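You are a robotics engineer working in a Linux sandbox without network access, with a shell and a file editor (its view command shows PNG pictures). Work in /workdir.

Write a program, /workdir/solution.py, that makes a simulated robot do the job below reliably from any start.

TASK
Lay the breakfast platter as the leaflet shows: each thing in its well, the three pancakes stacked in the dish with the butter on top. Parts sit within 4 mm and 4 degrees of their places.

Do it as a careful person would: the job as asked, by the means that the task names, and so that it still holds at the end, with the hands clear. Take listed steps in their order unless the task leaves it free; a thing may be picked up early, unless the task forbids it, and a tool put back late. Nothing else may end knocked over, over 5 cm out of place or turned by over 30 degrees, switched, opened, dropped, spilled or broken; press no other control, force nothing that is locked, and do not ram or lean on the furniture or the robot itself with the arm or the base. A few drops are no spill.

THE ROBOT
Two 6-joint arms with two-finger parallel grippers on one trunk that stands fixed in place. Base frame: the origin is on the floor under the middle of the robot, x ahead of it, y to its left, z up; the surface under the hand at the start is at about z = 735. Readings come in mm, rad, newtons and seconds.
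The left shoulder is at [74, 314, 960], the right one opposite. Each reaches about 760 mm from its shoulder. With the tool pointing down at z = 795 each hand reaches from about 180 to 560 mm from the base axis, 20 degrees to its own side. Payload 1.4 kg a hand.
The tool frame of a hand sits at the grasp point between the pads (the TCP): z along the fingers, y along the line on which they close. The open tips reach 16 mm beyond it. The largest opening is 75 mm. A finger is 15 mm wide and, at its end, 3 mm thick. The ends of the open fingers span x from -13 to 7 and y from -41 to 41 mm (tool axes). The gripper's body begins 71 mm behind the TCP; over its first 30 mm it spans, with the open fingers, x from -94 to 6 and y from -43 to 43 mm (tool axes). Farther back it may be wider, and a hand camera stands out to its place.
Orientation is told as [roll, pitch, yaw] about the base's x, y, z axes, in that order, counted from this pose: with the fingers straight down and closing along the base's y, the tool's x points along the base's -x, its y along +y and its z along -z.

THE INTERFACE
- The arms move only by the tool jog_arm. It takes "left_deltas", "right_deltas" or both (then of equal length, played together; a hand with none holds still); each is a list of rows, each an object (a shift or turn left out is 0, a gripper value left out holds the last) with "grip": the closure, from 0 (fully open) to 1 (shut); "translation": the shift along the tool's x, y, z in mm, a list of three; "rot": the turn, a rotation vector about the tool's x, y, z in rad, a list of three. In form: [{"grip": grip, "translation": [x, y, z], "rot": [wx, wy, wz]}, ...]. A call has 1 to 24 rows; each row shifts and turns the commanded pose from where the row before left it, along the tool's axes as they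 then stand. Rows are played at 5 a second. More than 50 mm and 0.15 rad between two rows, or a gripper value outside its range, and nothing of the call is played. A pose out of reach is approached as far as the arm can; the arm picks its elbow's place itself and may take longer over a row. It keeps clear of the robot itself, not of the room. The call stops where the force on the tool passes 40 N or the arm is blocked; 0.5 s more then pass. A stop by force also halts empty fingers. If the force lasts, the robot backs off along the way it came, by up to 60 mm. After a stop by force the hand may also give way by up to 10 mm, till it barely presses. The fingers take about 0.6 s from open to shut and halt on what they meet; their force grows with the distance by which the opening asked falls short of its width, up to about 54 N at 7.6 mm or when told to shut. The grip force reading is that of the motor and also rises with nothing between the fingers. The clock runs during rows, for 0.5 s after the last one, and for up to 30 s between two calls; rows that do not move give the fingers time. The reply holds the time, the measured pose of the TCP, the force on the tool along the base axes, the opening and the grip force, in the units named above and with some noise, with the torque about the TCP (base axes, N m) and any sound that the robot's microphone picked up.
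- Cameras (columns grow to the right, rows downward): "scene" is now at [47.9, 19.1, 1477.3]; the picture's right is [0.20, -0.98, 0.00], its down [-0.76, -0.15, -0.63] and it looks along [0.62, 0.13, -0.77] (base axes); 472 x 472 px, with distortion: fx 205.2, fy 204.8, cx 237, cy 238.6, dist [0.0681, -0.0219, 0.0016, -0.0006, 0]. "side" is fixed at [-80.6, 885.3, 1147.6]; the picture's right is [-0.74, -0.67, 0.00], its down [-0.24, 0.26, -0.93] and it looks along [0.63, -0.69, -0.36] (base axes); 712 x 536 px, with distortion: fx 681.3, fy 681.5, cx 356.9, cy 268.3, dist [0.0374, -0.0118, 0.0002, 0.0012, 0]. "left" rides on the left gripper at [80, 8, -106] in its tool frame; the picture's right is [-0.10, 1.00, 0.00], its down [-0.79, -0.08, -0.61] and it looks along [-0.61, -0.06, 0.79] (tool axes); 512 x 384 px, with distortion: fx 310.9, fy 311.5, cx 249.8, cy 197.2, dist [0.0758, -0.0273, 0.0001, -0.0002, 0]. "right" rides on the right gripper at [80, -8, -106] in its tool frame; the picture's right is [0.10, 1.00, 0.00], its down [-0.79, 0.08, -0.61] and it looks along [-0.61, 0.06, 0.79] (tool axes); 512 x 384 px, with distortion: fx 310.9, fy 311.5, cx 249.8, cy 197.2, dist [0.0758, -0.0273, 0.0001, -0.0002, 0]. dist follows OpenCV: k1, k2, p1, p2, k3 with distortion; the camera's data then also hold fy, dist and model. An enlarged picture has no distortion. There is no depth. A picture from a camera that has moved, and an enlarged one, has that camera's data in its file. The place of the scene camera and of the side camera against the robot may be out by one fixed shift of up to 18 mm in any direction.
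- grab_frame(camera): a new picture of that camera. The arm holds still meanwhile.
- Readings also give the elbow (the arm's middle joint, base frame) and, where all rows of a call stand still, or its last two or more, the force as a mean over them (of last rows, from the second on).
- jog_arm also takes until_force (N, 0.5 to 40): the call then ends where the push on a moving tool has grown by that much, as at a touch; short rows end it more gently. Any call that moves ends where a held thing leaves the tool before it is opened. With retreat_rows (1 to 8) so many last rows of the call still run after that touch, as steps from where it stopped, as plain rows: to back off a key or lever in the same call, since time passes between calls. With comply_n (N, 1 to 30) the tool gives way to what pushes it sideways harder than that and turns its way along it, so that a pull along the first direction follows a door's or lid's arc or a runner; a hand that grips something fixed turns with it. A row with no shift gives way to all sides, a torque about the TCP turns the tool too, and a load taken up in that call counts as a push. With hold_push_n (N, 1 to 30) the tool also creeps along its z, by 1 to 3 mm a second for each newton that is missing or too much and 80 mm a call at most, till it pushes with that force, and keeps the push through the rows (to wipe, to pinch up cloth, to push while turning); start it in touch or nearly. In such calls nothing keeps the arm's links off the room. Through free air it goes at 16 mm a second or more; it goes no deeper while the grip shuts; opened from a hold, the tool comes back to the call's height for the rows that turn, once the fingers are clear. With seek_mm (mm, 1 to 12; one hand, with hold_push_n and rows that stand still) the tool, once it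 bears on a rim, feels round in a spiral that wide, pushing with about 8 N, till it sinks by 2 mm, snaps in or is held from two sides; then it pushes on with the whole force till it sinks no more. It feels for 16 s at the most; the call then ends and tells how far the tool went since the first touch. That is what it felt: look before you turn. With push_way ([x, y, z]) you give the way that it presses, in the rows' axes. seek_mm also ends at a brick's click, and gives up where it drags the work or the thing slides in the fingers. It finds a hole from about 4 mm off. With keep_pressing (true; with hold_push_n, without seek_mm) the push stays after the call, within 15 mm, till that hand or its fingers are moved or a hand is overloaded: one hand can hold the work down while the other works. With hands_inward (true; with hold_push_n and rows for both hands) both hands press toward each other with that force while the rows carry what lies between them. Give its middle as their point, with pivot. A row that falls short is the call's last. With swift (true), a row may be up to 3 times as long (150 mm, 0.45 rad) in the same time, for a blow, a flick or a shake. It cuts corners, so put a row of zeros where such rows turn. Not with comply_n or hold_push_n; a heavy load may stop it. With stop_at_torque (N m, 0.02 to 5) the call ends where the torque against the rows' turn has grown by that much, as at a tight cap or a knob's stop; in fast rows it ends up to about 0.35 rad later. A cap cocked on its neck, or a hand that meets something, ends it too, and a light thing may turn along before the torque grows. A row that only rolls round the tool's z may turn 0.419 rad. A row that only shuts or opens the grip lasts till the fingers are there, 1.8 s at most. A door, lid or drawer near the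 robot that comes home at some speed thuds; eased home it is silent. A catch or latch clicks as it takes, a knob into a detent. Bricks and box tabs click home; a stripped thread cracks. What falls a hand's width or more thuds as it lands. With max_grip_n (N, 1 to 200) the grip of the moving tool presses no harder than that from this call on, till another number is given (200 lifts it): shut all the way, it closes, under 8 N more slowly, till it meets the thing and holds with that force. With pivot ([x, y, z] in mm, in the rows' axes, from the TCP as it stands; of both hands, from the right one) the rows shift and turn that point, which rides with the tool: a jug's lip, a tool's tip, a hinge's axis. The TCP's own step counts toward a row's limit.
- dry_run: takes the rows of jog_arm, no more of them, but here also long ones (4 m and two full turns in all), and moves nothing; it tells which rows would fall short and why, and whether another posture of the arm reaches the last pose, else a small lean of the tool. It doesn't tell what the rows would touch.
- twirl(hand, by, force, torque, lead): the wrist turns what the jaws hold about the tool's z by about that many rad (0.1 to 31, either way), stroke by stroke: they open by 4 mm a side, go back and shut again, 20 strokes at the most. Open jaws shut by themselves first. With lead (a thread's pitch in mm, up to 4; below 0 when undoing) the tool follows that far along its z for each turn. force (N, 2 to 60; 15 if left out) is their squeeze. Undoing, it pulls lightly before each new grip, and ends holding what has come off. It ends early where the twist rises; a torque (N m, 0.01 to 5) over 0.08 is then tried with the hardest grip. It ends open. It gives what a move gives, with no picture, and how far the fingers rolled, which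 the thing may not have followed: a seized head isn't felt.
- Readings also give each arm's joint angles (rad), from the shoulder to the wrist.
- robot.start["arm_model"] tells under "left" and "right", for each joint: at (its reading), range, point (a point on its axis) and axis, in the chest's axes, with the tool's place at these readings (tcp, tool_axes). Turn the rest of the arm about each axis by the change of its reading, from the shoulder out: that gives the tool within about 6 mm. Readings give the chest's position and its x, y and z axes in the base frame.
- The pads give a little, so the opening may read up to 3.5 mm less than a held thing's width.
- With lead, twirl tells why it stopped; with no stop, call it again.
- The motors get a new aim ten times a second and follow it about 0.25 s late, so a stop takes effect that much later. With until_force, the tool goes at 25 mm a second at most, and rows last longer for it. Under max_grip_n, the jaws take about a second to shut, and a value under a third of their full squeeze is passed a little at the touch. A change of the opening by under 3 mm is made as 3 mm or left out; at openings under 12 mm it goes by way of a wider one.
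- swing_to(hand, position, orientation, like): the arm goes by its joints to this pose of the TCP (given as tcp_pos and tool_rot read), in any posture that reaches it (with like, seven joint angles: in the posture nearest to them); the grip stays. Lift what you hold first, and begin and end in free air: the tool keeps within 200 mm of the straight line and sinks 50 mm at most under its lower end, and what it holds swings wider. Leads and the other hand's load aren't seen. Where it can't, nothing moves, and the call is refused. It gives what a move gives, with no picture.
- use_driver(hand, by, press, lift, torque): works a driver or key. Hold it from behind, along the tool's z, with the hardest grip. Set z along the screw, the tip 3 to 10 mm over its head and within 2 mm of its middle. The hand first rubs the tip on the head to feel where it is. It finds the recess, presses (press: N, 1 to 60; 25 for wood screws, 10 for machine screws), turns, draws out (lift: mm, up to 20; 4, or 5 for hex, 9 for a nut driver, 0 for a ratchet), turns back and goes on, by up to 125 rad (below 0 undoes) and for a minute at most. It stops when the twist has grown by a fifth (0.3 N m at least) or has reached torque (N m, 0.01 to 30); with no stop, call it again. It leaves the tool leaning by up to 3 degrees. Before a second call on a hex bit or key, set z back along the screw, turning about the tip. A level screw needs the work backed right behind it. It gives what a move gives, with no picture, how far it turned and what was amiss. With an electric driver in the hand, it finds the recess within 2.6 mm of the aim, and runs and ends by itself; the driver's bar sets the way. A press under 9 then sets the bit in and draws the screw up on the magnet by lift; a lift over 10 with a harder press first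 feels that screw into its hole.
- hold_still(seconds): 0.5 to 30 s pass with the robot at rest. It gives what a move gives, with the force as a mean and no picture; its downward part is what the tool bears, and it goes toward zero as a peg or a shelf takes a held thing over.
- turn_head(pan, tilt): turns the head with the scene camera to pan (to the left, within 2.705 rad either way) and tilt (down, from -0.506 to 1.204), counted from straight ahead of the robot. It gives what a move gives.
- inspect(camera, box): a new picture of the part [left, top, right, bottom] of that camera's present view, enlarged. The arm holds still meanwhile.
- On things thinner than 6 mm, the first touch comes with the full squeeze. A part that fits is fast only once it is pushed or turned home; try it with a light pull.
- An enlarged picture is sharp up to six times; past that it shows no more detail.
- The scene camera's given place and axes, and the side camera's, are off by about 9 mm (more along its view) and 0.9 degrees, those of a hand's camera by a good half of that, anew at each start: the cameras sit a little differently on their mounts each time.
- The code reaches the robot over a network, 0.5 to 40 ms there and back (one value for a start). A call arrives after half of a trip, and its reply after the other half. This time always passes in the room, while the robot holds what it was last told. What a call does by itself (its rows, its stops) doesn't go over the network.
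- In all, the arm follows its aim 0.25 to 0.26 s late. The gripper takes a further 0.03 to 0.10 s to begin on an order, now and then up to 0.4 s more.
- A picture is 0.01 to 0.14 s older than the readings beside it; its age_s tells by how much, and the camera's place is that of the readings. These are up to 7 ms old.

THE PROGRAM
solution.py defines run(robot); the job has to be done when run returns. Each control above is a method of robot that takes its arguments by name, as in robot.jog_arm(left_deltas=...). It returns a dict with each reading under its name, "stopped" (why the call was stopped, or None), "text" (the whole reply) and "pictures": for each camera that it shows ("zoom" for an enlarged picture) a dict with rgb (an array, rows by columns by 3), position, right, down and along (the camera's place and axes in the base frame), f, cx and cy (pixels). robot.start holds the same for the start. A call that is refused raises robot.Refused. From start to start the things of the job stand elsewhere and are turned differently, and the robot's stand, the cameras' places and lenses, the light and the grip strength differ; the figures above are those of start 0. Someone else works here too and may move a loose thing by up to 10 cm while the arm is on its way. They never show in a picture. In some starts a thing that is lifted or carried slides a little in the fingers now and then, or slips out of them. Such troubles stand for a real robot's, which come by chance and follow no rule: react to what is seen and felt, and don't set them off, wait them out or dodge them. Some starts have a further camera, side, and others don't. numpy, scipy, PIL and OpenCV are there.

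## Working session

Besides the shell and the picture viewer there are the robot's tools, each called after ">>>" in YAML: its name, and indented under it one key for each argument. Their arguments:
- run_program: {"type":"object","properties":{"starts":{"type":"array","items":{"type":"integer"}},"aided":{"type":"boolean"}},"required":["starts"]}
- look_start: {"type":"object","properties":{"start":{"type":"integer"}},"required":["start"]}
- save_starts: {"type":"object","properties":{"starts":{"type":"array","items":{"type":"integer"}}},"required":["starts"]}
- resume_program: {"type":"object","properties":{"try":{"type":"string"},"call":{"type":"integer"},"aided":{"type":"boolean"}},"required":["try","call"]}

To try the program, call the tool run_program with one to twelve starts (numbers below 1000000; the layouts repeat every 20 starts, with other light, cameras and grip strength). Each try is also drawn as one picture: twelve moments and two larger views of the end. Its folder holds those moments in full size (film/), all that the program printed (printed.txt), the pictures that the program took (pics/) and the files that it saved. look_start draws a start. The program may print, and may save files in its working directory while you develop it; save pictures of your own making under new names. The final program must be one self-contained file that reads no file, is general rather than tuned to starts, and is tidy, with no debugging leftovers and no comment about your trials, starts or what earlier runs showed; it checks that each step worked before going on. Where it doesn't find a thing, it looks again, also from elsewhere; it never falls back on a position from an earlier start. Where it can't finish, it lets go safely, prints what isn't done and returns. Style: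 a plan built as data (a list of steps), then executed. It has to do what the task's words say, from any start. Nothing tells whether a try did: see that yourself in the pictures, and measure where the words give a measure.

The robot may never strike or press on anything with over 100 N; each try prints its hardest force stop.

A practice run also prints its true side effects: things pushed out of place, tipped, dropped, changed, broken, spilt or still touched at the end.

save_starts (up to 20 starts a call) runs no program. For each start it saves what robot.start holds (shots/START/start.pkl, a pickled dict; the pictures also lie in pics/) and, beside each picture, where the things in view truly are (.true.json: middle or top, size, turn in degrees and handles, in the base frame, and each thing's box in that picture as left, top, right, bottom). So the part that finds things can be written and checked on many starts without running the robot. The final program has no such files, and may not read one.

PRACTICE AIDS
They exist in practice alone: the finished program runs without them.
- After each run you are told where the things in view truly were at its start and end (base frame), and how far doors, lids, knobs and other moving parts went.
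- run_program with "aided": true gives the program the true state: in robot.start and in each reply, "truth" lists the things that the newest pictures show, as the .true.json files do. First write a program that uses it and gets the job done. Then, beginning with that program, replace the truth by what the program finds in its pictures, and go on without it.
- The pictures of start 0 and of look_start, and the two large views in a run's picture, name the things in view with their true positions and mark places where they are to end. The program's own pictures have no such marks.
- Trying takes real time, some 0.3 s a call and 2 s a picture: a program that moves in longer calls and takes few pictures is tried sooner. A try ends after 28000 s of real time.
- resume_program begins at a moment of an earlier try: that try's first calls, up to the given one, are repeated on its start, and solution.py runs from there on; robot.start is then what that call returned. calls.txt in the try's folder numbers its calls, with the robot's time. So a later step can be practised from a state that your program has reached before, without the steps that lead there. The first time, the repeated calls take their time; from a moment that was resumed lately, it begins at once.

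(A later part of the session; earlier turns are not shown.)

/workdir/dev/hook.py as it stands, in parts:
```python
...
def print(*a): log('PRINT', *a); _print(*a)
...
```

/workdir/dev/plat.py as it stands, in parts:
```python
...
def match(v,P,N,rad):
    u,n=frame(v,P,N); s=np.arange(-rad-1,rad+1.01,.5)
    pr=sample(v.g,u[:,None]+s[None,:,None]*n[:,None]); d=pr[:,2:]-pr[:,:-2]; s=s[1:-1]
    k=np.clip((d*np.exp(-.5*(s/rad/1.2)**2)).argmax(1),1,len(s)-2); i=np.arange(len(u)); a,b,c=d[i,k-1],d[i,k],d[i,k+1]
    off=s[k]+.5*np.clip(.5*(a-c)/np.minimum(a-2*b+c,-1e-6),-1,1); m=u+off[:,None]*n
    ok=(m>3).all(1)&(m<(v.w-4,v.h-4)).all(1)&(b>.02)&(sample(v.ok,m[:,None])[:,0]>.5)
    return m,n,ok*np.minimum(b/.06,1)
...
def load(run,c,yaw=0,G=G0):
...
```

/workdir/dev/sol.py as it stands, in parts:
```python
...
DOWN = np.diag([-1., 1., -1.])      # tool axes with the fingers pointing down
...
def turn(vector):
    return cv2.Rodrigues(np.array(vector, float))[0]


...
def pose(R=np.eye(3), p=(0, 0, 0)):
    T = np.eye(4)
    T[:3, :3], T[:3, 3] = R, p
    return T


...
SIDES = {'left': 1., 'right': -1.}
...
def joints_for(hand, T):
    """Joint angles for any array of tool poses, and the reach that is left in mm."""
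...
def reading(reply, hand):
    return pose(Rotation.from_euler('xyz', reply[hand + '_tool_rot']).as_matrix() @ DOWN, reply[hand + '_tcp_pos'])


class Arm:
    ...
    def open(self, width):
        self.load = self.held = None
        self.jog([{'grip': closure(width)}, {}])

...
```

View /workdir/runs/012_start1/film.png

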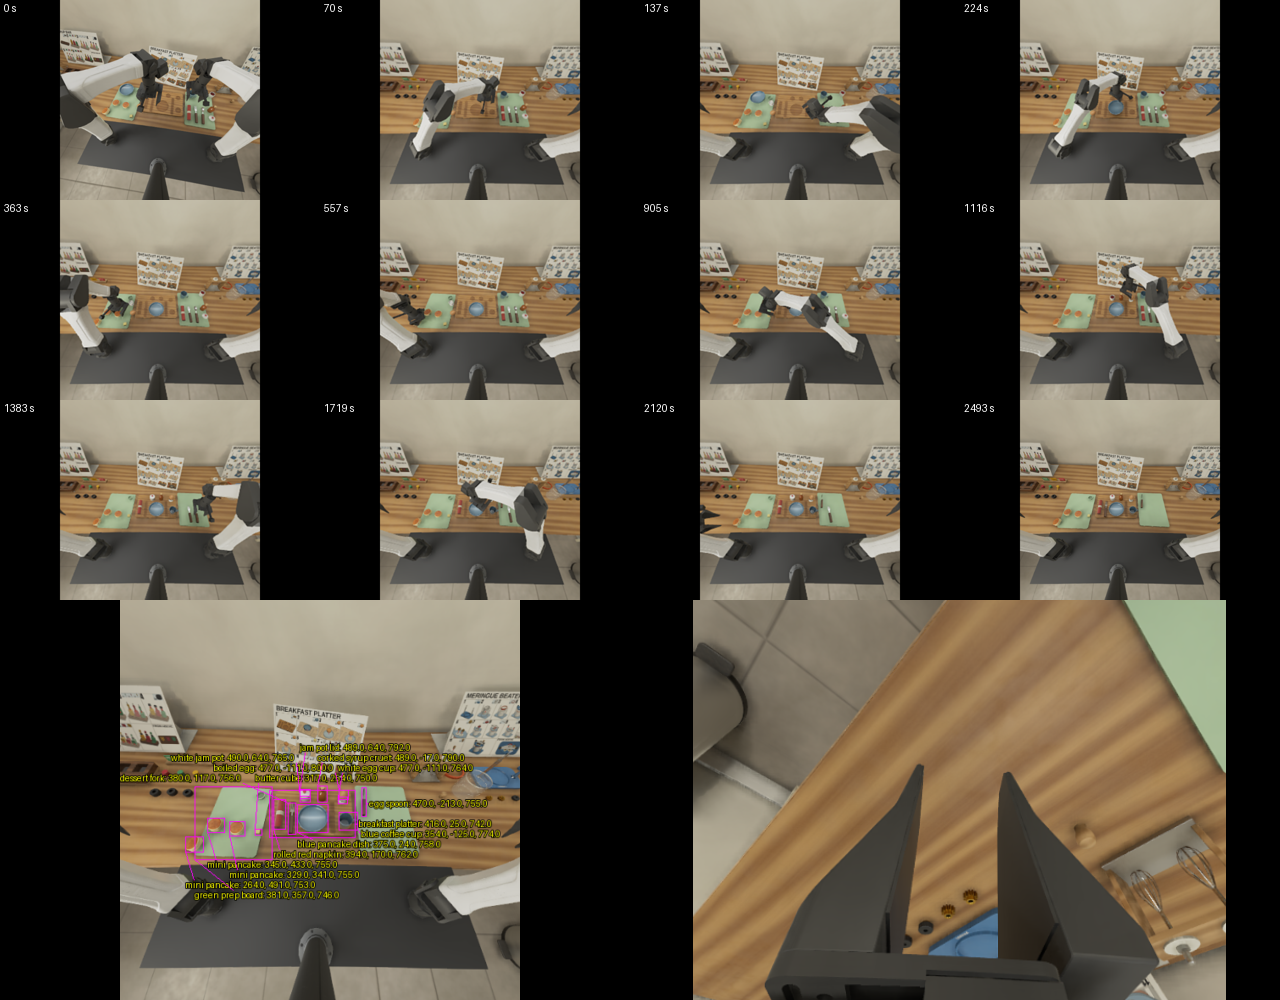

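```bash
cd /workdir; cut -c1-190 runs/012_start1/log.txt | grep -v ' cal ' | awk '!(/pancake/ && NR>45)' | head -230; tail -1 runs/012_start1/log.txt
```

```text
[9] spot dish [480.1 396.1 756.6] 0.97
[9] spot cup [ 501.2 -215.9  772.5] 0.82
[9] spot napkin [ 322.2 -193.4  759.2] 0.81
[9] spot pot [ 525.3 -401.6  763.1] 0.98
[9] spot lid [ 301.7 -379.7  756.7] 0.91
[9] spot egg cup [414.9 263.  762.1] 0.86
[9] spot pancake [330.5 444.7 755.2] 0.97
[9] spot pancake [318.7 353.6 755.1] 0.92
[9] spot pancake [244.6 497.5 757.2] 0.92
[9] spot butter [229.4 284.5 750.6] 1.00
[9] spot spoon [ 317.2 -309.1  750.9] 0.86
[9] spot fork [ 319.  -253.3  750.8] 0.99
[9] spot cruet [ 370.2 -374.2  788. ] 0.78
[9] spot egg [326.1 235.6 755.8] 1.00
[75] measure dish p[481.3 395.7 756.7] z[-0. -0.  1.] g0.95 m0.95,0.94 s1.00,0.71
[78] pick dish left 0.08 True tilt 6.06 miss [ 0.1  1.4 -3.3] opening 2.90 57.90
[81] anchor [-0.3 -0.3 -0.2] [0.1 0.  0.1] 1.00 0.21
[81] held dish p[361.5  36.4 782.9] z[-0.06 -0.01  1.  ] g0.78 m0.78 s0.54 [-0.2 -0.9  1.8] [ 1.6 -1.6  0.1]
[85] seat [ 1.6 -3.   2.9] [-1.4  2.6  4.5]
[86] seek [-1.7  5.   0.8] time: 249.6
left_tcp_pos: [426.3, -3.5, 782.1]
left_tool_rot: [0.142, 0.073, 1.064]
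left_contact_force: [-8.0, 3.8, 3.9]
left_mean force: [0.62, -0.35, 5.71]
left_ft_torque: [0.23, -0.02, -0.01]
left_opening: 2.5
left_finger_force: 57.7
left_joint angles: [0.571, 1.115, 0.0, 0.935, 1.227, 1.491, 1.6
[87] opened [-2.7  9.  -7.5]
[91] anchor [ 0.4  0.6 -0.3] [ 0.   0.  -0.1] 0.99 0.25
[91] measure dish p[353.9  43.5 762.5] z[ 0.03 -0.06  1.  ] g0.87 m0.87 s0.78
[91] error dish [-2.6  6.   4. ] 4.05
[93] anchor [ 1.6 -0.8  0.1] [-0.  -0.1 -0.1] 0.96 0.37
[93] measure dish p[353.7  43.8 762.4] z[ 0.03 -0.06  1.  ] g0.91 m0.90,0.91 s0.78,0.88
[96] pick dish left -0.16 True tilt 2.11 miss [1.2 0.1 1.1] opening 2.90 58.20
[99] anchor [ 0.5 -1.5  0.9] [-0.1 -0.  -0.1] 0.88 0.22
[99] held dish p[350.9  47.4 777.4] z[ 0.01 -0.05  1.  ] g0.94 m0.94 s0.59 [0.  0.7 0.3] [-0.4 -0.1 -0.1]
[103] seat [ 2.2 -0.6  2.8] [-0.7 -0.7 -0.2]
[104] opened [ 0.7 -5.8 -0.6]
[107] anchor [-0.6  1.4 -1.6] [-0.  -0.   0.1] 0.95 0.39
[107] measure dish p[353.7  37.7 759.1] z[-0.04  0.03  1.  ] g0.78 m0.78 s0.88
[107] error dish [-2.8  0.2  0.6] 2.66
[109] measure pancake p[320.  353.5 755.4] z[-0. -0.  1.] g0.86 m0.93,0.80 s1.00,1.00
[114] pick pancake left -1.12 True tilt 0.21 miss [ 0.9 -0.   1.3] opening 46.90 5.20
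[114] PRINT pancake: the fingers did not close on the pancake as expected
[269] measure butter p[228.1 283.1 750.4] z[0. 0. 1.] g0.99 m1.00,1.00 s1.00,1.00
[274] pick butter left -1.14 True tilt 0.21 miss [-0.8  0.8  2.1] opening 20.90 5.70
[277] anchor [-1.9  0.5 -1.1] [0.  0.1 0. ] 0.96 0.29
[277] held butter p[302.9 262.4 858.9] z[-0.01  0.01  1.  ] g1.00 m1.00 s0.66 [0.1 0.2 1.5] [-0.1 -0.2 -0. ]
[281] put [0.7 0.8 1.3] [-0.7 -0.9 -0.2]
[282] opened [-1.7 -0.2 -1.8]
[285] anchor [ 0.9 -2.3  1.1] [ 0.  -0.  -0.1] 0.92 0.23
[285] measure butter p[299.6 268.9 750.2] z[-0.06 -0.05  1.  ] g0.98 m0.98 s1.00
[285] error butter [-56.9 231.4 -84.3] 4.12
[288] measure butter p[300.4 269.  751.6] z[-0.01  0.01  1.  ] g1.00 m1.00,0.99 s1.00,0.99
[293] pick butter left 6.26 True tilt 4.39 miss [ 0.8 -0.7  0.9] opening 20.50 8.40
[296] held butter p[299.9 267.2 859.5] z[-0.01 -0.03  1.  ] g0.72 m0.87 s0.61 [-1.   0.8  2.8] [-0.3 -1.7  0.2]
[300] put [0.9 0.4 1.6] [-1.4  0.  -1.2]
[301] opened [-1.3  0.  -1.7]
[304] measure butter p[301.4 268.8 738.6] z[-0.2  -0.14  0.97] g1.00 m1.00 s0.94
[304] error butter [-55.  231.3 -95.9] 14.55
[304] PRINT butter: no way to move the butter
[306] PRINT butter: no way to move the butter
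[308] PRINT butter: no way to move the butter
[310] PRINT butter: no way to move the butter
[314] measure egg cup p[416.1 260.4 762.4] z[-0.02 -0.01  1.  ] g0.86 m0.85,0.86 s1.00,1.00
[319] pick egg cup left 0.28 True tilt 28.95 miss [ 0.5  0.8 -0.8] opening 40.90 27.50
[322] held egg cup p[ 450.7 -103.1  785.3] z[ 0.   -0.02  1.  ] g0.87 m0.87 s0.94 [ 0.2  0.2 -0.2] [-0.2  0.4  0. ]
[326] seat [-1.3  1.   0.8] [ 1.1 -1.3  4. ]
[327] seek [ 0.9  0.4 -2. ] time: 757.4
left_tcp_pos: [477.5, -107.8, 787.1]
left_tool_rot: [-0.038, -0.573, -0.784]
left_contact_force: [-9.0, 5.8, 5.9]
left_mean force: [-1.12, 0.63, 7.59]
left_ft_torque: [-0.05, -0.12, 0.05]
left_opening: 40.9
left_finger_force: 27.4
left_joint angles: [0.761, 1.059, 0.0, 1.059, 0.452, 1.52
[328] opened [ -3.1   8.8 -19.6]
[332] anchor [-0.6  0.5 -1.3] [0.  0.1 0.1] 0.90 0.13
[332] measure egg cup p[459.4 -99.  764. ] z[-0.  0.  1.] g0.55 m0.62 s1.00
[332] error egg cup [ 1.7 -1.  -0. ] 0.28
[336] measure cruet p[ 369.6 -374.5  787.4] z[0. 0. 1.] g0.77 m0.84,0.87 s1.00,1.00
[340] pick cruet right -0.97 True tilt 7.11 miss [ 0.5  0.7 -0. ] opening 41.20 27.20
[344] anchor [ 0.5 -0.1  0.2] [-0.   0.   0.1] 0.99 0.25
[344] held cruet p[467.3  -5.9 815.7] z[0.01 0.01 1.  ] g0.51 m0.84 s0.81 [ 0.3  0.4 -0.1] [ 0.2  0.7 -0. ]
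[348] seat [ 1.  -1.3 -0. ] [-0.1  0.2 -1.2]
[349] opened [ 2.1 -0.4 -0.6]
[352] anchor [0.3 0.5 0.4] [ 0.  -0.  -0.1] 0.99 0.26
[352] measure cruet p[469.8  -5.2 788.6] z[-0.01  0.01  1.  ] g0.55 m0.66 s1.00
[352] error cruet [-0.5 -0.1 -1.4] 0.77
[355] measure pot p[ 525.9 -402.   763.5] z[ 0.02 -0.01  1.  ] g0.98 m0.98,0.98 s1.00,1.00
[358] pick pot right -0.02 True tilt 27.00 miss [ 1.8 -1.5 -0. ] opening 44.80 30.00
[361] anchor [1.5 0.8 0.6] [-0.  0.  0.] 0.82 0.10
[361] held pot p[462.8  72.  787.9] z[0.02 0.01 1.  ] g0.45 m0.76 s0.81 [ 1.6  0.5 -0.4] [-0.2 -0.5  0.1]
[365] seat [0.6 2.6 1.6] [-0.3 -2.1  4.2]
[366] seek [-0.7 -4.1 -0.3] time: 859.3
left_tcp_pos: [215.3, 537.3, 983.1]
left_tool_rot: [-0.005, -0.002, 0.901]
left_contact_force: [1.5, 1.0, 0.1]
left_mean force: [1.06, 1.36, 0.18]
left_ft_torque: [-0.01, -0.06, 0.01]
left_opening: 74.9
left_finger_force: 0.1
left_joint angles: [-0.981, 0.209, 0.0, 1.58, 1.351, 1.566, -0
[367] opened [ 1.6 -9.  -5.2]
[371] measure pot p[472.3  75.2 762.9] z[-0.01  0.    1.  ] g0.62 m0.71 s0.98
[371] error pot [ 1.7 -1.7 -2.1] 0.68
[376] anchor [ 2.  -0.4  0.9] [ 0.  -0.2 -0.1] 0.69 0.30
[376] measure egg p[322.  235.6 763.7] z[-0.03 -0.65  0.76] g0.96 m1.00,0.92 s1.00,1.00
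[380] measure egg p[324.2 233.7 763.6] z[-0.04 -0.67  0.74] g0.97 m0.99,0.93,1.00 s1.00,1.00,1.00
[384] measure egg p[322.9 233.7 763.1] z[-0.05 -0.68  0.73] g0.85 m0.93,1.00,0.96 s1.00,1.00,1.00
[387] pick egg right -0.04 True tilt 35.74 miss [ 1.2 -1.  -1.4] opening 41.60 11.20
[390] anchor [ 1.8 -0.3  0.9] [-0. -0. -0.] 0.95 0.21
[390] held egg p[453.1 -99.9 817.9] z[0.01 0.03 1.  ] g0.85 m0.85 s0.78 [0.2 0.5 0.4] [0.4 1.5 0. ]
[394] put [-0.3  0.  -0.3] [-0.5 -0.2  2. ]
[395] opened [-0.5 -0.6  0.6]
[398] anchor [-1.5 -1.2 -0.1] [-0.  0. -0.] 0.90 0.30
[398] measure egg p[457.6 -96.  796.1] z[-0.13  0.2   0.97] g0.83 m0.83 s1.00
[401] measure egg p[459.7 -98.5 801.1] z[-0.11  0.11  0.99] g0.78 m0.70,0.87 s1.00,0.92
[401] error egg [ 2.  -0.4  2.5] 9.01
[403] measure egg p[457.  -97.7 801.6] z[-0.11  0.06  0.99] g0.83 m0.80,0.84,0.85 s1.00,0.91,1.00
[407] pick egg right -0.85 True tilt 2.10 miss [-0.9 -0.4  0.1] opening 41.00 13.10
[411] anchor [ 1.  -0.4  0.6] [-0.  -0.   0.1] 0.92 0.20
[411] held egg p[453.5 -98.8 818.6] z[0.01 0.03 1.  ] g0.89 m0.89 s0.79 [-2.3  0.8  0.9] [0.6 1.6 0. ]
[414] put [ 0.9 -0.5  0.5] [-0.8  0.8  1. ]
[415] opened [-1.6  1.4  2. ]
[418] anchor [-0.4 -1.3  0.4] [-0.   0.  -0.1] 0.89 0.25
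[418] measure egg p[457.7 -96.9 796.1] z[-0.09  0.14  0.99] g0.89 m0.89 s1.00
[421] measure egg p[459.6 -98.6 799.8] z[-0.08  0.08  0.99] g0.85 m0.89,0.79 s1.00,0.78
[421] error egg [ 1.9 -0.5  1.2] 6.55
[425] anchor [ 0.2 -0.3  0.3] [-0.  -0.   0.2] 0.95 0.26
[425] measure egg p[458.  -98.  798.7] z[-0.08  0.08  0.99] g0.81 m0.89,0.80,0.73 s1.00,0.77,1.00
[428] pick egg right -1.13 True tilt 6.27 miss [ 1.1 -0.9  1.9] opening 41.60 12.70
[431] anchor [-0.3 -0.3  0.4] [-0.  -0.   0.1] 0.99 0.16
[431] held egg p[456.9 -98.3 826.7] z[ 0.01 -0.01  1.  ] g0.82 m0.91 s0.85 [ 0.1  0.8 -0. ] [ 0.3 -0.9  0. ]
[435] put [-0.2  0.6  0.4] [-0.2  0.4  1.2]
[436] opened [ 0.8  0.4 -1. ]
[439] anchor [ 1.  -0.8  0.1] [-0. -0.  0.] 0.94 0.24
[439] measure egg p[454.3 -95.2 791.2] z[-0.63  0.67 -0.4 ] g0.86 m0.86 s1.00
[443] measure egg p[ 461.9 -101.5  799.4] z[ 0.42 -0.34  0.84] g0.81 m0.73,0.89 s1.00,0.84
[443] error egg [ 4.2 -3.4  0.8] 32.73
[445] measure egg p[457.4 -98.8 801.2] z[-0.  0.  1.] g0.83 m0.74,0.86,0.90 s1.00,0.81,1.00
[449] pick egg right -1.04 True tilt 0.27 miss [ 0.8 -0.5 -0.8] opening 41.20 14.90
[452] anchor [ 0.3 -0.8 -0.7] [-0.1 -0.   0. ] 0.98 0.17
[452] held egg p[ 464.3 -100.5  825.7] z[-0.01  0.01  1.  ] g0.93 m0.93 s0.78 [-1.3  0.8  1.4] [ 0.1  0.6 -0.1]
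[456] put [-1.   1.5  0.8] [ 0.2 -1.1  2.5]
[457] opened [-0.2 -0.3  3.3]
[460] anchor [ 1.4 -1.2  0.9] [-0.  -0.  -0.2] 0.95 0.23
[460] measure egg p[457.9 -97.5 796.7] z[0.02 0.15 0.99] g0.90 m0.90 s0.97
[463] measure egg p[458.3 -98.6 799.7] z[-0.01  0.09  1.  ] g0.85 m0.91,0.78 s1.00,0.78
[463] error egg [ 0.6 -0.5  1.1] 5.11
[466] anchor [-0.6 -1.   0.3] [-0.  -0.   0.1] 0.91 0.32
[466] measure egg p[457.7 -97.9 797.8] z[-0.02  0.1   1.  ] g0.85 m0.90,0.77,0.85 s1.00,0.78,1.00
[469] pick egg right -1.02 True tilt 5.61 miss [0.2 0.6 0.9] opening 40.70 13.40
[472] anchor [1.9 0.7 0.4] [ 0.   0.  -0.1] 0.98 0.17
[472] held egg p[456.3 -96.8 825.8] z[-0.03 -0.03  1.  ] g0.81 m0.89 s0.79 [-1.2  0.9 -0.6] [ 0.6 -1.9 -0.1]
[476] put [1.1 2.4 1.4] [-1.6 -2.1  0.3]
[477] opened [-2.1 -3.5 -2.8]
[480] anchor [-1.2 -2.9 -0.1] [-0. -0. -0.] 0.96 0.23
[480] measure egg p[457.8 -97.5 797.1] z[0.03 0.14 0.99] g0.90 m0.90 s1.00
[483] measure egg p[458.5 -99.3 799.9] z[-0.    0.08  1.  ] g0.86 m0.91,0.80 s1.00,0.80
[483] error egg [ 0.8 -1.3  1.3] 4.58
[486] anchor [-0.2 -1.3  0.1] [-0.1  0.   0. ] 0.90 0.34
[486] measure egg p[457.5 -98.1 798.1] z[-0.02  0.08  1.  ] g0.83 m0.88,0.76,0.82 s1.00,0.76,1.00
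[489] pick egg right -0.93 True tilt 4.83 miss [2.1 0.5 1.3] opening 41.40 12.70
[492] anchor [1.1 0.1 0.4] [-0. -0.  0.] 0.97 0.18
[492] held egg p[458.3 -96.  818.6] z[ 0.   -0.01  1.  ] g0.67 m0.71 s0.81 [-2.8  0.6 -1.2] [-0.2 -0.6 -0. ]
[496] put [-0.8 -0.  -1. ] [ 0.5 -0.1  2.5]
[497] opened [ 0.4 -1.2  0.6]
[500] anchor [-0.  -2.   0.3] [-0.  -0.  -0.1] 0.90 0.30
[500] measure egg p[456.5 -97.9 798.9] z[-0.1   0.06  0.99] g0.88 m0.88 s1.00
[503] measure egg p[457.2 -99.3 800.5] z[-0.11  0.01  0.99] g0.86 m0.87,0.85 s1.00,0.79
[503] error egg [-0.5 -1.2  1.9] 6.18
[505] measure lid p[ 301.6 -379.8  756.9] z[-0.    0.01  1.  ] g0.75 m1.00,0.94 s1.00,1.00
[510] pick lid right 0.30 True tilt 28.27 miss [ 0.1 -0.4 -0.1] opening 14.10 29.00
[513] held lid p[468.6  73.5 815.1] z[0. 0. 1.] g0.83 m0.98 s0.73 [-0.3  0.6  0.9] [ 0.  -0.8  0. ]
[517] seat [-0.4 -0.4 -1. ] [-0.   0.2  0.3]
[518] opened [ 0.1  0.1 -2.5]
[521] measure lid p[472.7  75.3 794.9] z[0.05 0.02 1.  ] g0.67 m0.82 s1.00
[521] error lid [ 2.  -1.6  2.4] 3.30
[526] anchor [ 0.6 -1.1 -0.4] [-0.  0. -0.] 0.97 0.43
[526] measure lid p[470.9  75.7 793.6] z[-0.01 -0.01  1.  ] g0.49 m0.70,0.81 s1.00,1.00
[529] pick lid left -0.99 True tilt 0.87 miss [-0.4 -0.3 -0.3] opening 13.90 29.30
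[532] anchor [-0.   0.1 -0.2] [-0.   0.1 -0. ] 0.98 0.28
[532] held lid p[470.8  78.2 815.3] z[0.04 0.01 1.  ] g0.40 m0.83 s0.70 [2.2 0.2 0. ] [-0.1 -2.1  0. ]
[536] seat [0.5 0.4 1.5] [-0.6  0.6  1.5]
[537] opened [-0.2  1.1  2.3]
[540] anchor [ 1.1 -0.5 -0.4] [-0.   0.   0.1] 0.99 0.38
[540] measure lid p[469.9  75.9 794.7] z[-0.04 -0.03  1.  ] g0.48 m0.80 s1.00
[540] error lid [-0.8 -1.   2.2] 2.81
[545] measure cup p[ 502.  -216.9  772.4] z[0. 0. 1.] g0.77 m0.93,0.95 s1.00,1.00
[548] pick cup right -1.15 True tilt 0.28 miss [ 1.4 -1.2  2.6] opening 57.40 29.40
[551] anchor [1.7 0.5 1.4] [-0. -0.  0.] 0.87 0.10
[551] held cup p[ 330.1 -102.7  787.1] z[ 0.01 -0.09  1.  ] g0.42 m0.61 s0.92 [-3.8 -0.6  9.1] [ 0.1 -5.9 -1.3]
[555] seat [0.5 0.3 1.4] [-0.9  0.   6.3]
[556] seek [0.9 1.7 1.5] time: 1303.5
left_tcp_pos: [217.2, 536.0, 983.9]
left_tool_rot: [-0.003, 0.001, 0.909]
left_contact_force: [2.2, 2.6, 0.5]
left_mean force: [1.82, 2.3, 0.54]
left_ft_torque: [0.06, 0.02, -0.09]
left_opening: 75.0
left_finger_force: 0.2
left_joint angles: [-0.976, 0.213, 0.0, 1.576, 1.356, 1.567, -0.
[557] opened [0.7 0.2 2.5]
[561] anchor [-1.8 -1.6 -1.6] [ 0.  -0.   0.1] 0.91 0.17
[561] measure cup p[ 333.9 -101.3  775.3] z[ 0.01 -0.01  1.  ] g0.86 m0.87 s1.00
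[561] error cup [0.2 1.  0.9] 1.67
[566] measure napkin p[ 322.6 -192.1  759.9] z[ 1.   -0.04 -0.01] g0.67 m0.72,0.94 s1.00,0.82
[570] pick napkin left 1.49 True tilt 35.50 miss [-0.7 -0.9 -2.6] opening 31.20 14.50
[573] anchor [ 0.6 -0.4  0.2] [ 0. -0.  0.] 0.85 0.17
[573] held napkin p[370.1 185.6 787.5] z[ 1.   -0.01 -0.01] g0.23 m0.90 s0.94 [ 2.   0.7 -1. ] [0.  0.  0.3]
[576] put [ 0.6 -0.2  1.6] [ 2.5 -0.2  1.7]
[577] opened [3.  0.  2.2]
[580] anchor [-0.1  0.7 -1.1] [-0.  0.  0.] 0.65 0.12
[580] measure napkin p[373.7 183.5 764.5] z[ 1.   -0.01 -0.02] g0.48 m0.94 s0.78
[580] error napkin [-3.6  0.1  3.2] 0.98
[582] anchor [-0.3 -0.7  0.2] [0.  0.  0.1] 0.97 0.14
[582] measure napkin p[377.6 183.6 764.9] z[ 1.   -0.01 -0.02] g0.64 m0.88,0.88 s0.79,1.00
[585] pick napkin left 5.57 True tilt 1.92 miss [-0.6 -0.4  2.2] opening 31.70 10.40
[586] PRINT napkin: the napkin cannot be put down as it is held
[595] spot napkin [375.6 182.3 764.2] 0.93
[595] PRINT napkin: no way to move the napkin
[595] PRINT napkin: no way to move the napkin
[595] PRINT napkin: no way to move the napkin
[595] PRINT napkin: no way to move the napkin
[597] measure spoon p[ 318.7 -308.7  750.3] z[-0.  0.  1.] g0.84 m0.97,0.95 s0.99,1.00
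[601] pick spoon right 6.27 False tilt 0.16 miss [1.1 0.3 0.3] opening 19.20 28.00
[604] held spoon p[ 454.1 -193.9  779.8] z[-0.01 -0.    1.  ] g0.72 m0.98 s0.61 [1.6 0.7 0.3] [-0.1 -0.7  0.5]
[916] end real 2609
```

```bash
cd /workdir; cut -c1-170 runs/012_start1/log.txt | grep -v '^left_\|^right_' | tail -75; grep 'pick pancake' runs/012_start1/log.txt | cut -c1-150 | head -8; ls -ld --time-style=full-iso runs/009*; ls -l --time-style=full-iso runs/009_start3[2-9]/printed.txt; nproc; du -sh runs/012_start1
```

```text
[734] spot spoon [ 647.3 -108.5  743.3] 0.37
[736] anchor [ 2.2 -0.7  0.4] [ 0.  -0.  -0.1] 0.85 0.31
[736] spot spoon [ 449.3 -204.3  751. ] 0.19
[738] spot spoon [ 384.4 -195.2  750.9] 0.39
[740] spot spoon [ 586.3 -541.3  742.9] 0.11
[742] spot spoon [ 458.2 -204.8  751. ] 0.35
[744] spot spoon [ 585.1 -544.   742.9] 0.14
[746] spot spoon [290.9  34.3 762.6] 0.03
[749] spot spoon [ 153.5 -244.4  742.9] 0.26
[751] anchor [ 0.2 -0.4  0.3] [-0.   0.  -0.1] 0.84 0.33
[751] spot spoon [652.1 167.8 742.9] 0.26
[755] anchor [ 0.3 -0.9 -0.5] [-0.1 -0.   0.1] 0.95 0.14
[755] spot spoon [650.9 167.  743. ] 0.33
[757] spot spoon [158.3 107.4 743. ] 0.25
[759] spot spoon [268.7 242.8 744.9] 0.21
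[763] spot spoon [350.1 239.7 743.1] 0.10
[765] spot spoon [436.5 209.1 758. ] 0.03
[767] spot spoon [534.4 706.2 742.9] 0.09
[769] spot spoon [541.3 386.5 744.1] 0.07
[771] spot spoon [386.  478.7 779. ] 0.00
[771] PRINT spoon: the spoon is nowhere to be seen
[780] spot spoon [ 677.3 -639.8  743.5] 0.22
[783] spot spoon [ 302.9 -145.   721.2] 0.17
[785] spot spoon [ 422.7 -157.1  756.8] 0.20
[787] anchor [ 1.7 -1.   0.1] [ 0. -0.  0.] 0.85 0.32
[787] spot spoon [ 449.6 -204.4  751. ] 0.19
[789] spot spoon [ 383.5 -194.4  750.9] 0.40
[791] spot spoon [ 586.  -541.1  742.9] 0.10
[793] spot spoon [ 457.6 -204.1  750.9] 0.36
[795] spot spoon [ 586.7 -541.9  742.9] 0.14
[797] anchor [ 1.  -2.2  0.3] [0. 0. 0.] 1.00 0.16
[797] spot spoon [331.5 195.1 788.4] 0.01
[800] spot spoon [ 176.6 -163.9  742.9] 0.34
[802] anchor [ 1.   0.2 -0. ] [ 0.  -0.  -0.1] 0.87 0.31
[802] spot spoon [652.8 168.6 743. ] 0.26
[806] anchor [ 0.  -0.6  0. ] [-0. -0.  0.] 0.97 0.14
[806] spot spoon [651.3 167.3 742.9] 0.32
[808] spot spoon [157.9  27.  742.9] 0.23
[810] spot spoon [489.8 224.6 762.8] 0.33
[814] spot spoon [353.6 238.2 743.7] 0.12
[816] spot spoon [430.3 211.9 772. ] 0.06
[818] spot spoon [265.2 517.4 772.2] 0.06
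[820] spot spoon [541.  378.7 743.1] 0.09
[822] spot spoon [406.1 413.4 750.9] 0.00
[822] PRINT spoon: the spoon is nowhere to be seen
[827] measure fork p[ 320.  -251.1  750.7] z[0.   0.01 1.  ] g0.72 m0.63,0.95 s1.00,0.96
[831] pick fork right 0.51 True tilt 15.74 miss [-0.3  0.1 -0.3] opening 19.20 27.90
[832] PRINT fork: the fork cannot be put down as it is held
[841] spot fork [ 320.2 -251.   750.8] 0.99
[843] measure fork p[ 322.1 -250.9  750.7] z[-0. -0.  1.] g0.89 m0.99,0.95 s1.00,0.96
[847] pick fork right 0.50 True tilt 16.06 miss [ 0.7  0.9 -0.4] opening 19.20 28.00
[850] anchor [ 1.4 -0.5  0. ] [-0. -0. -0.] 0.68 0.14
[850] held fork p[365.4 131.8 781.6] z[0.02 0.01 1.  ] g0.62 m0.96 s0.77 [ 2.1  0.2 -1.1] [ 0.3  0.7 -0.2]
[850] PRINT fork: the fork cannot be put down as it is held
[860] spot fork [366.6 129.  753.2] 0.94
[862] anchor [ 2.  -0.9  0.8] [-0.   0.   0.1] 0.72 0.24
[862] measure fork p[364.2 130.8 755.4] z[0.06 0.03 1.  ] g0.95 m0.95,0.95 s1.00,1.00
[866] pick fork left 0.29 True tilt 8.79 miss [ 0.4  1.6 -0.3] opening 19.20 27.10
[867] PRINT fork: the left arm stopped: stopped in row 5 (left hand): the held thing left the tool; the commanded pose is now the measured one
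[877] spot fork [364.4 129.1 757.8] 0.89
[879] anchor [ 1.6 -1.7  0.4] [0. 0. 0.] 0.80 0.21
[879] measure fork p[365.3 130.4 755. ] z[0.05 0.19 0.98] g0.84 m0.93,0.84 s1.00,1.00
[882] pick fork left 1.27 True tilt 12.04 miss [ 1.8 -1.4  1.8] opening 19.40 28.50
[883] PRINT fork: the fork cannot be put down as it is held
[892] spot fork [363.9 129.  753.9] 0.88
[894] anchor [2.6 0.2 0.4] [-0.1  0.   0.1] 0.94 0.14
[894] measure fork p[364.7 129.7 751.9] z[ 0.03 -0.02  1.  ] g0.88 m0.89,0.87 s1.00,1.00
[897] pick fork left 0.00 True tilt 1.94 miss [ 0.4 -2.  -0.1] opening 19.20 28.00
[898] PRINT fork: the fork cannot be put down as it is held
[907] spot fork [363.8 130.9 753. ] 0.84
[909] anchor [ 2.3 -0.1  0.5] [-0.1  0.   0.2] 0.85 0.17
[909] measure fork p[361.9 131.  757.2] z[ 0.06 -0.05  1.  ] g0.85 m0.89,0.82 s1.00,1.00
[912] pick fork left 0.23 True tilt 4.31 miss [ 0.9 -1.2 -0.1] opening 19.20 27.50
[913] PRINT fork: the fork cannot be put down as it is held
[916] end real 2609
[114] pick pancake left -1.12 True tilt 0.21 miss [ 0.9 -0.   1.3] opening 46.90 5.20
[122] pick pancake left -1.18 True tilt 0.16 miss [1.7 0.6 3. ] opening 47.30 4.00
[131] pick pancake left -1.06 True tilt 0.33 miss [0.  0.2 1. ] opening 48.30 3.40
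[140] pick pancake left -1.01 True tilt 0.73 miss [ 1.6  0.  -0.5] opening 48.30 3.50
[148] pick pancake left -0.98 True tilt 1.07 miss [-1.7  1.1  1.1] opening 49.40 3.00
[157] pick pancake left -1.06 True tilt 1.44 miss [2.6 1.1 0.4] opening 48.10 4.20
[167] pick pancake left -1.07 True tilt 0.82 miss [ 1.3 -0.2  0.5] opening 48.30 3.50
[174] pick pancake left -1.11 True tilt 1.13 miss [1.4 1.7 1.9] opening 48.50 3.80
drwxr-xr-x 4 agent agent 4096 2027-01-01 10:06:47.578655833 +0000 runs/009_start32
drwxr-xr-x 4 agent agent 4096 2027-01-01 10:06:56.006656189 +0000 runs/009_start33
drwxr-xr-x 4 agent agent 4096 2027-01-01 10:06:58.294656285 +0000 runs/009_start34
drwxr-xr-x 4 agent agent 4096 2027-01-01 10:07:06.602656636 +0000 runs/009_start35
drwxr-xr-x 4 agent agent 4096 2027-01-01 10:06:41.202655565 +0000 runs/009_start36
drwxr-xr-x 4 agent agent 4096 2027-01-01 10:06:40.270655525 +0000 runs/009_start37
drwxr-xr-x 4 agent agent 4096 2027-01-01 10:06:36.982655387 +0000 runs/009_start38
drwxr-xr-x 4 agent agent 4096 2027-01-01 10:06:55.806656181 +0000 runs/009_start39
-rw-r--r-- 1 agent agent 235 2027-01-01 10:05:56.510653680 +0000 runs/009_start32/printed.txt
-rw-r--r-- 1 agent agent   0 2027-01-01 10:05:18.427345258 +0000 runs/009_start33/printed.txt
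-rw-r--r-- 1 agent agent   0 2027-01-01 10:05:18.021961258 +0000 runs/009_start34/printed.txt
-rw-r--r-- 1 agent agent  56 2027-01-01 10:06:10.222654258 +0000 runs/009_start35/printed.txt
-rw-r--r-- 1 agent agent   0 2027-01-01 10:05:01.126651344 +0000 runs/009_start36/printed.txt
-rw-r--r-- 1 agent agent   0 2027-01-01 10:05:00.797586679 +0000 runs/009_start37/printed.txt
-rw-r--r-- 1 agent agent   0 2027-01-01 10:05:01.485556931 +0000 runs/009_start38/printed.txt
-rw-r--r-- 1 agent agent   0 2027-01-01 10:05:17.340521951 +0000 runs/009_start39/printed.txt
2
128M	runs/012_start1
```

```bash
cd /workdir && cat > dev/show.py <<'E'
"""python show.py RUN a b : compact list of calls"""
import sys,pickle,glob,numpy as np,re
np.set_printoptions(precision=1,suppress=True,linewidth=200)
st,calls=pickle.load(open(glob.glob(f'/workdir/runs/{sys.argv[1]}*')[0]+'/calls.pkl','rb'))
hand='left'
for i in range(int(sys.argv[2]),int(sys.argv[3])+1):
    n,k,r=calls[i-1]
    if n in('grab_frame','inspect'): print(i,n,k); continue
    hand=k.get('hand') or ('left' if 'left_deltas' in k else 'right'); rows=k.get(hand+'_deltas',[])
    o={a:(np.round(b,2).tolist() if not isinstance(b,str) else b) for a,b in k.items() if 'deltas' not in a and a not in('like','position','orientation')}
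    if 'refused' in r: print(i,n,'REFUSED',r['refused']); continue
    extra=[l for l in r['text'].split('\n') if not re.match(r'(time|left_|right_|chest|head)',l)]
    print(i,n[:5],hand[0],len(rows),[round(x['grip'],2) for x in rows if 'grip' in x],o or '','t%.1f'%r['time'],np.array(r[hand+'_tcp_pos']),'F',np.array(r[hand+'_contact_force']),'op',r[hand+'_opening'],r[hand+'_finger_force'],' '.join(extra)[:260])
E
python dev/show.py 012 78 92; python dev/show.py 012 109 117; python dev/show.py 012 322 332
```

```text
78 jog_a l 1 []  t217.6 [506.4 323.7 775.2] F [ 2.5 -1.7  5.1] op 2.9 57.9 left joints allow a turn about the tool's z of: [2.269, -1.92]
79 jog_a l 5 []  t219.1 [501.7 323.2 785.9] F [ 0.5  0.3 -5.7] op 2.7 58.3 left joints allow a turn about the tool's z of: [2.269, -1.92]
80 jog_a l 19 []  t223.6 [432.2 -10.4 809.6] F [ 3.5 -2.1 -2.7] op 2.5 58.2 left joints allow a turn about the tool's z of: [0.698, -0.349]
81 grab_frame {'camera': 'left'}
82 jog_a l 9 []  t226.1 [433.   -5.6 787.4] F [ 2.8 -1.8  4.9] op 2.3 58.3 left joints allow a turn about the tool's z of: [0.524, -0.349]
83 jog_a l 10 []  t228.6 [431.2  -7.6 787.6] F [ 3.1 -1.9  2.4] op 2.3 58.2 left joints allow a turn about the tool's z of: [0.524, -0.349]
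84 jog_a l 10 []  t231.2 [427.8  -3.4 785.9] F [ 2.2 -2.4  3.3] op 2.3 58.0 left joints allow a turn about the tool's z of: [0.698, -0.349]
85 jog_a l 6 []  t232.9 [428.1  -3.8 785.2] F [-1.5  0.4  4.9] op 2.3 58.3 left joints allow a turn about the tool's z of: [0.698, -0.349]
86 jog_a l 2 [] {'hold_push_n': 6, 'seek_mm': 4, 'push_way': [-0.08, -0.18, 0.98]} t249.6 [426.3  -3.5 782.1] F [-8.   3.8  3.9] op 2.5 57.7 left joints allow a turn about the tool's z of: [0.698, -0.349] the left tool went since the first touch: [-1.3, -0.7, -3.0]
87 jog_a l 2 [0.74]  t250.8 [424.7  -0.1 773.8] F [-6.6  3.5  1.2] op 19.4 0.0 left joints allow a turn about the tool's z of: [0.698, -0.349]
88 jog_a l 9 []  t253.1 [421.3   4.  820.3] F [ 0.1 -1.  -2.8] op 19.4 0.0 left joints allow a turn about the tool's z of: [0.349, -0.349]
89 swing l 0 [] {'hand': 'left'} t253.9 [420.9   3.5 821. ] F [-0.3 -1.2  1. ] op 19.4 0.0 
90 jog_a l 2 [0.0]  t255.2 [420.9   3.5 820.9] F [ 1.1 -1.5  0.8] op 74.7 0.1 left joints allow a turn about the tool's z of: [0.524, -0.349]
91 grab_frame {'camera': 'left'}
92 jog_a l 9 [0.0]  t258.1 [344.6  88.  836.6] F [ 4.2 -3.4 -0.9] op 74.7 0.1 left joints allow a turn about the tool's z of: [3.142, -1.047]
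109 grab_frame {'camera': 'left'}
110 jog_a l 10 [0.0]  t288.2 [331.7 341.3 761.5] F [0.  0.  1.6] op 75.0 0.0 left joints allow a turn about the tool's z of: [4.014, -0.175]
111 jog_a l 9 [0.0]  t290.5 [333.7 341.9 763.7] F [ 0.4 -0.8  2.4] op 75.0 0.0 left joints allow a turn about the tool's z of: [4.014, -0.175]
112 jog_a l 2 [1.0] {'max_grip_n': 4} t292.8 [334.2 341.9 763.2] F [-0.9 -0.9  3.6] op 49.8 2.8 left joints allow a turn about the tool's z of: [4.014, -0.175]
113 jog_a l 1 []  t294.1 [334.1 341.9 763.1] F [-0.2  0.4  3.6] op 46.9 14.5 left joints allow a turn about the tool's z of: [4.014, -0.175]
114 jog_a l 1 []  t295.3 [334.2 341.9 763.1] F [0.  0.  4.9] op 46.9 5.2 left joints allow a turn about the tool's z of: [4.014, -0.175]
115 jog_a l 2 [0.19]  t296.9 [334.4 341.7 763.3] F [0.1 0.  0.1] op 61.0 0.0 left joints allow a turn about the tool's z of: [4.014, -0.175]
116 jog_a l 10 []  t299.4 [334.3 340.9 823.6] F [-0.1 -0.1 -3.2] op 61.0 0.1 left joints allow a turn about the tool's z of: [4.014, -0.175]
117 jog_a l 8 [0.0]  t301.9 [333.2 339.2 818.4] F [-4.1 -0.7 -0.1] op 75.0 0.1 left joints allow a turn about the tool's z of: [3.316, -0.873]
322 grab_frame {'camera': 'left'}
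323 jog_a l 9 []  t733.9 [ 472.1 -111.9  793.4] F [-2.2  2.4  4.3] op 40.9 27.7 left joints allow a turn about the tool's z of: [2.094, -2.094]
324 jog_a l 10 []  t736.5 [ 474.9 -105.1  793.1] F [-2.5  0.8  2.8] op 40.9 27.7 left joints allow a turn about the tool's z of: [2.094, -2.094]
325 jog_a l 10 []  t739.0 [ 477.7 -108.9  795.7] F [-0.6 -1.   2.6] op 40.9 27.5 left joints allow a turn about the tool's z of: [2.094, -2.094]
326 jog_a l 6 []  t740.7 [ 477.5 -109.3  792.5] F [-0.7 -0.3  6.3] op 40.9 27.8 left joints allow a turn about the tool's z of: [2.094, -2.094]
327 jog_a l 2 [] {'hold_push_n': 6, 'seek_mm': 4, 'push_way': [0.47, 0.04, 0.88]} t757.4 [ 477.5 -107.8  787.1] F [-9.   5.8  5.9] op 40.9 27.4 left joints allow a turn about the tool's z of: [2.094, -2.094] the left tool went since the first touch: [-0.1, 0.4, -4.8]
328 jog_a l 2 [0.23]  t758.6 [472.8 -99.9 769.4] F [-7.   5.1  3.4] op 57.8 0.1 left joints allow a turn about the tool's z of: [2.094, -2.094]
329 jog_a l 9 []  t761.0 [459.1 -86.3 793.8] F [-0.6 -0.5 -2.6] op 58.0 0.0 left joints allow a turn about the tool's z of: [2.094, -2.094]
330 swing l 0 [] {'hand': 'left'} t761.7 [458.  -86.3 792.4] F [-2.1  1.8 -1. ] op 58.0 0.0 
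331 jog_a l 2 [0.0]  t762.8 [457.8 -86.4 792.4] F [-1.1  2.   0.2] op 74.9 0.0 left joints allow a turn about the tool's z of: [2.094, -2.094]
332 grab_frame {'camera': 'left'}
```

```bash
cd /workdir && cat > dev/track.py <<'E'
import sys,pickle,glob,numpy as np
sys.path.insert(0,'/workdir/dev')
from sol import *
np.set_printoptions(precision=1,suppress=True,linewidth=220)
def track(run):
    st,calls=pickle.load(open(glob.glob(f'/workdir/runs/{run}*')[0]+'/calls.pkl','rb'))
    cmd={h:reading(st,h) for h in SIDES}; q={h:joints_for(h,cmd[h])[0] for h in SIDES}; ok={h:True for h in SIDES}; out=[]
    for i,(n,k,r) in enumerate(calls,1):
        if 'refused' in r: continue
        if n=='swing_to':
            h=k['hand']; cmd[h]=pose(Rotation.from_euler('xyz',k['orientation']).as_matrix()@DOWN,k['position']); ok[h]=True; q[h]=joints_for(h,reading(r,h))[0]
        if n!='jog_arm': continue
        h='left' if 'left_deltas' in k else 'right'; aims=[joints_for(h,cmd[h])[0]]
        for row in k[h+'_deltas']:
            cmd[h]=cmd[h]@pose(turn(row.get('rot',(0,0,0))),row.get('translation',(0,0,0))); aims.append(joints_for(h,cmd[h])[0])
        if 'hold_push_n' in k or r['stopped'] or 'out of reach' in r['text']: ok[h]=False
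        q1=joints_for(h,reading(r,h))[0]
        out.append(dict(i=i,h=h,aims=np.array(aims),q0=q[h],q=q1,ok=ok[h],r=r,k=k)); q[h]=q1
    return out
if __name__=='__main__':
    for c in track(sys.argv[1]):
        if int(sys.argv[2])<=c['i']<=int(sys.argv[3]) and c['ok'] and len(c['aims'])>3:
            print(c['i'],'aim-q',(c['aims'][-1]-c['q'])*1e3,'last',(c['aims'][-2]-c['aims'][-3])*1e3, 'span',np.ptp(c['aims'][3:],axis=0)*1e3,'moved',(c['q']-c['q0'])*1e3)
E
python dev/track.py 012 80 85;  python dev/track.py 012 100 103; python dev/track.py 012 323 326; python dev/track.py 012 345 348;python dev/track.py 012 362 365; python dev/track.py 012 552 555
```

```text
80 aim-q [  0.8 -24.5  16.9   1.  -21.4  16. ] last [ 41.2  -3.2  19.2 -17.1  -9.4 100.3] span [ 618.4   75.9  178.7  219.3  126.4 1504.6] moved [ 626.3    0.5 -101.2  148.4 -118.4 1502.7]
82 aim-q [ -7.8  21.1  20.7  -8.  -33.3 -14.9] last [  0.1   4.6   7.  -11.7  -0.    0.1] span [ 8.1 30.  40.2 60.7 15.  15.1] moved [-15.2  63.5 -27.5   1.  -17.5  -1.7]
83 aim-q [ -9.8  17.1  26.3  -5.4 -35.7 -18.8] last [  0.1   4.6   7.  -11.7  -0.    0.1] span [21.5 75.7 74.7 83.9 32.  41.4] moved [  0.6   1.8  -1.    2.2 -14.6   1.6]
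84 aim-q [ -6.6  12.2  23.4 -13.8 -36.1 -17.8] last [  0.1   4.6   7.  -11.7  -0.    0.1] span [23.4 72.  80.1 80.9 61.4 45. ] moved [-5.1  1.2  8.2 11.4 -4.9 -4.7]
85 aim-q [ -6.8  28.3  29.8 -32.3 -36.1 -20.1] last [ 0.   2.7  2.7 -5.4 -0.   0. ] span [ 0.1  5.4  5.5 10.9  0.   0.1] moved [ 0.3 -3.   8.2 -9.3 -0.1  2.5]
100 aim-q [  6.3  18.3  18.3 -37.8 -33.  -10.1] last [  0.1   9.3   3.9 -13.2   0.    0.1] span [ 8.  44.6 25.  66.5 15.  15.1] moved [  3.7  47.7   1.1 -51.9 -16.  -14.3]
101 aim-q [  6.   17.3   8.  -28.4 -36.7 -14.4] last [  0.1   9.3   3.9 -13.2   0.    0.1] span [ 20.3  88.   57.6 113.6  31.8  37.6] moved [  0.6  -3.6  12.9 -28.4 -13.2   5.9]
102 aim-q [  2.7  15.6   1.4 -22.  -42.8 -20.8] last [  0.1   9.3   3.9 -13.2   0.    0.1] span [ 20.1  86.4  49.9 109.9  62.2  40.7] moved [ 3.1  0.  -1.1 -2.7 -0.2  3.2]
103 aim-q [  3.   24.8   7.6 -31.7 -38.7 -16.9] last [ 0.   4.9  1.5 -6.5  0.   0. ] span [ 0.1  9.8  3.2 12.9  0.   0.1] moved [ -0.1  15.    2.2 -22.8  -4.1  -3.7]
323 aim-q [-17.4  23.5   3.3  -0.6 -17.8 -10.4] last [  0.1   4.6   7.2 -11.7   0.    0.1] span [ 8.1 30.  41.  61.1 15.  15.1] moved [ -6.4  -0.7  74.9 -90.   -7.9 -10.9]
324 aim-q [-15.6  21.2   0.6  -8.7 -26.  -11.9] last [  0.1   4.6   7.2 -11.7   0.    0.1] span [17.2 77.6 61.6 78.4 43.7 37.8] moved [-10.9   1.9  -6.7  18.8   3.6   2.7]
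325 aim-q [-13.9  11.9  17.3 -12.4 -20.4  -9.2] last [  0.1   4.6   7.2 -11.7   0.    0.1] span [29.6 75.7 57.6 82.7 51.1 38.7] moved [ -2.1   7.4 -20.7  -0.6 -13.1  -3.6]
326 aim-q [-14.5  19.6  29.6 -32.4 -20.7  -9.7] last [ 0.   2.6  3.  -5.6  0.   0. ] span [ 0.1  5.1  6.1 11.2  0.   0.1] moved [ 0.8  4.6  3.8 -8.4  0.4  0.7]
345 aim-q [ -8.3  15.5  17.7 -24.8  25.8 -18.7] last [  0.1   5.1   6.3 -11.4   0.    0.1] span [ 8.1 30.  36.1 59.  15.  15.1] moved [ -5.7  26.2  35.4 -56.6 -11.3 -10.2]
346 aim-q [ -7.9  19.3  12.9 -23.   26.5 -17.2] last [  0.1   5.1   6.3 -11.4   0.    0.1] span [21.9 71.2 68.2 95.6 50.1 44.4] moved [ -2.2 -10.6   6.9 -10.5  10.4  -6.8]
347 aim-q [-10.1  21.6   9.  -19.2  27.8 -17.6] last [  0.1   5.1   6.3 -11.4   0.    0.1] span [21.9 72.8 64.8 95.9 52.8 44.3] moved [ 2.1 -0.6  0.6 -4.   1.5  0.6]
348 aim-q [ -7.6  19.4  16.5 -27.1  27.4 -14.6] last [ 0.   2.8  2.6 -5.4  0.   0. ] span [ 0.1  5.6  5.3 10.9  0.   0.1] moved [ -2.3  15.8   6.4 -19.7   0.4  -2.9]
362 aim-q [ -7.5  19.6  21.  -29.   19.9 -19.1] last [  0.1   5.3   5.8 -11.    0.    0.1] span [ 8.1 30.  33.4 57.4 15.  15.1] moved [ -5.7  52.2 -34.6 -23.7  -2.5   1.1]
363 aim-q [ -8.4  20.4  25.5 -35.2  17.  -17.1] last [  0.1   5.3   5.8 -11.    0.    0.1] span [21.3 74.5 68.2 97.4 45.3 44.7] moved [-0.3 -4.3  0.2 -5.8  9.2 -7.6]
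364 aim-q [ -5.5  24.9  10.2 -28.   18.3 -14.3] last [  0.1   5.3   5.8 -11.    0.    0.1] span [ 22.3  74.4  72.8 104.8  44.3  44.3] moved [ -3.9  -4.5  19.9 -14.6  -2.3  -2.3]
365 aim-q [ -5.5  40.6   9.2 -36.8  19.1 -12.5] last [ 0.   3.   2.2 -5.2  0.   0. ] span [ 0.1  6.   4.5 10.4  0.   0.1] moved [  0.2  -1.2  12.9 -17.6  -0.7  -1.6]
552 aim-q [ 10.4  27.9   3.3 -14.1  20.7  13.6] last [  0.1   7.9   5.  -12.9  -0.    0.1] span [ 8.  37.7 57.6 93.3 15.  15. ] moved [ 27.3  71.5 -69.5  60.8  66.4  49.6]
553 aim-q [11.1 20.  -1.1  2.3 20.7 18. ] last [  0.1   7.9   5.  -12.9  -0.    0.1] span [23.5 88.8 48.2 93.3 46.  40.3] moved [  2.8  11.   -4.9 -16.5   7.   -3.2]
554 aim-q [ 9.9 19.7 -3.5  2.2 19.5 16. ] last [  0.1   7.9   5.  -12.9  -0.    0.1] span [24.8 83.1 42.8 80.2 47.3 44.1] moved [ 2.5 -5.4 -3.1 13.2  2.5  5.8]
555 aim-q [  6.8  37.8   8.9 -29.1  14.7  13.9] last [ 0.1  4.2  2.1 -6.3 -0.   0.1] span [ 0.1  8.3  4.3 12.7  0.   0.1] moved [ 3.4  2.4 -1.1 -0.5  4.8  2.3]
```

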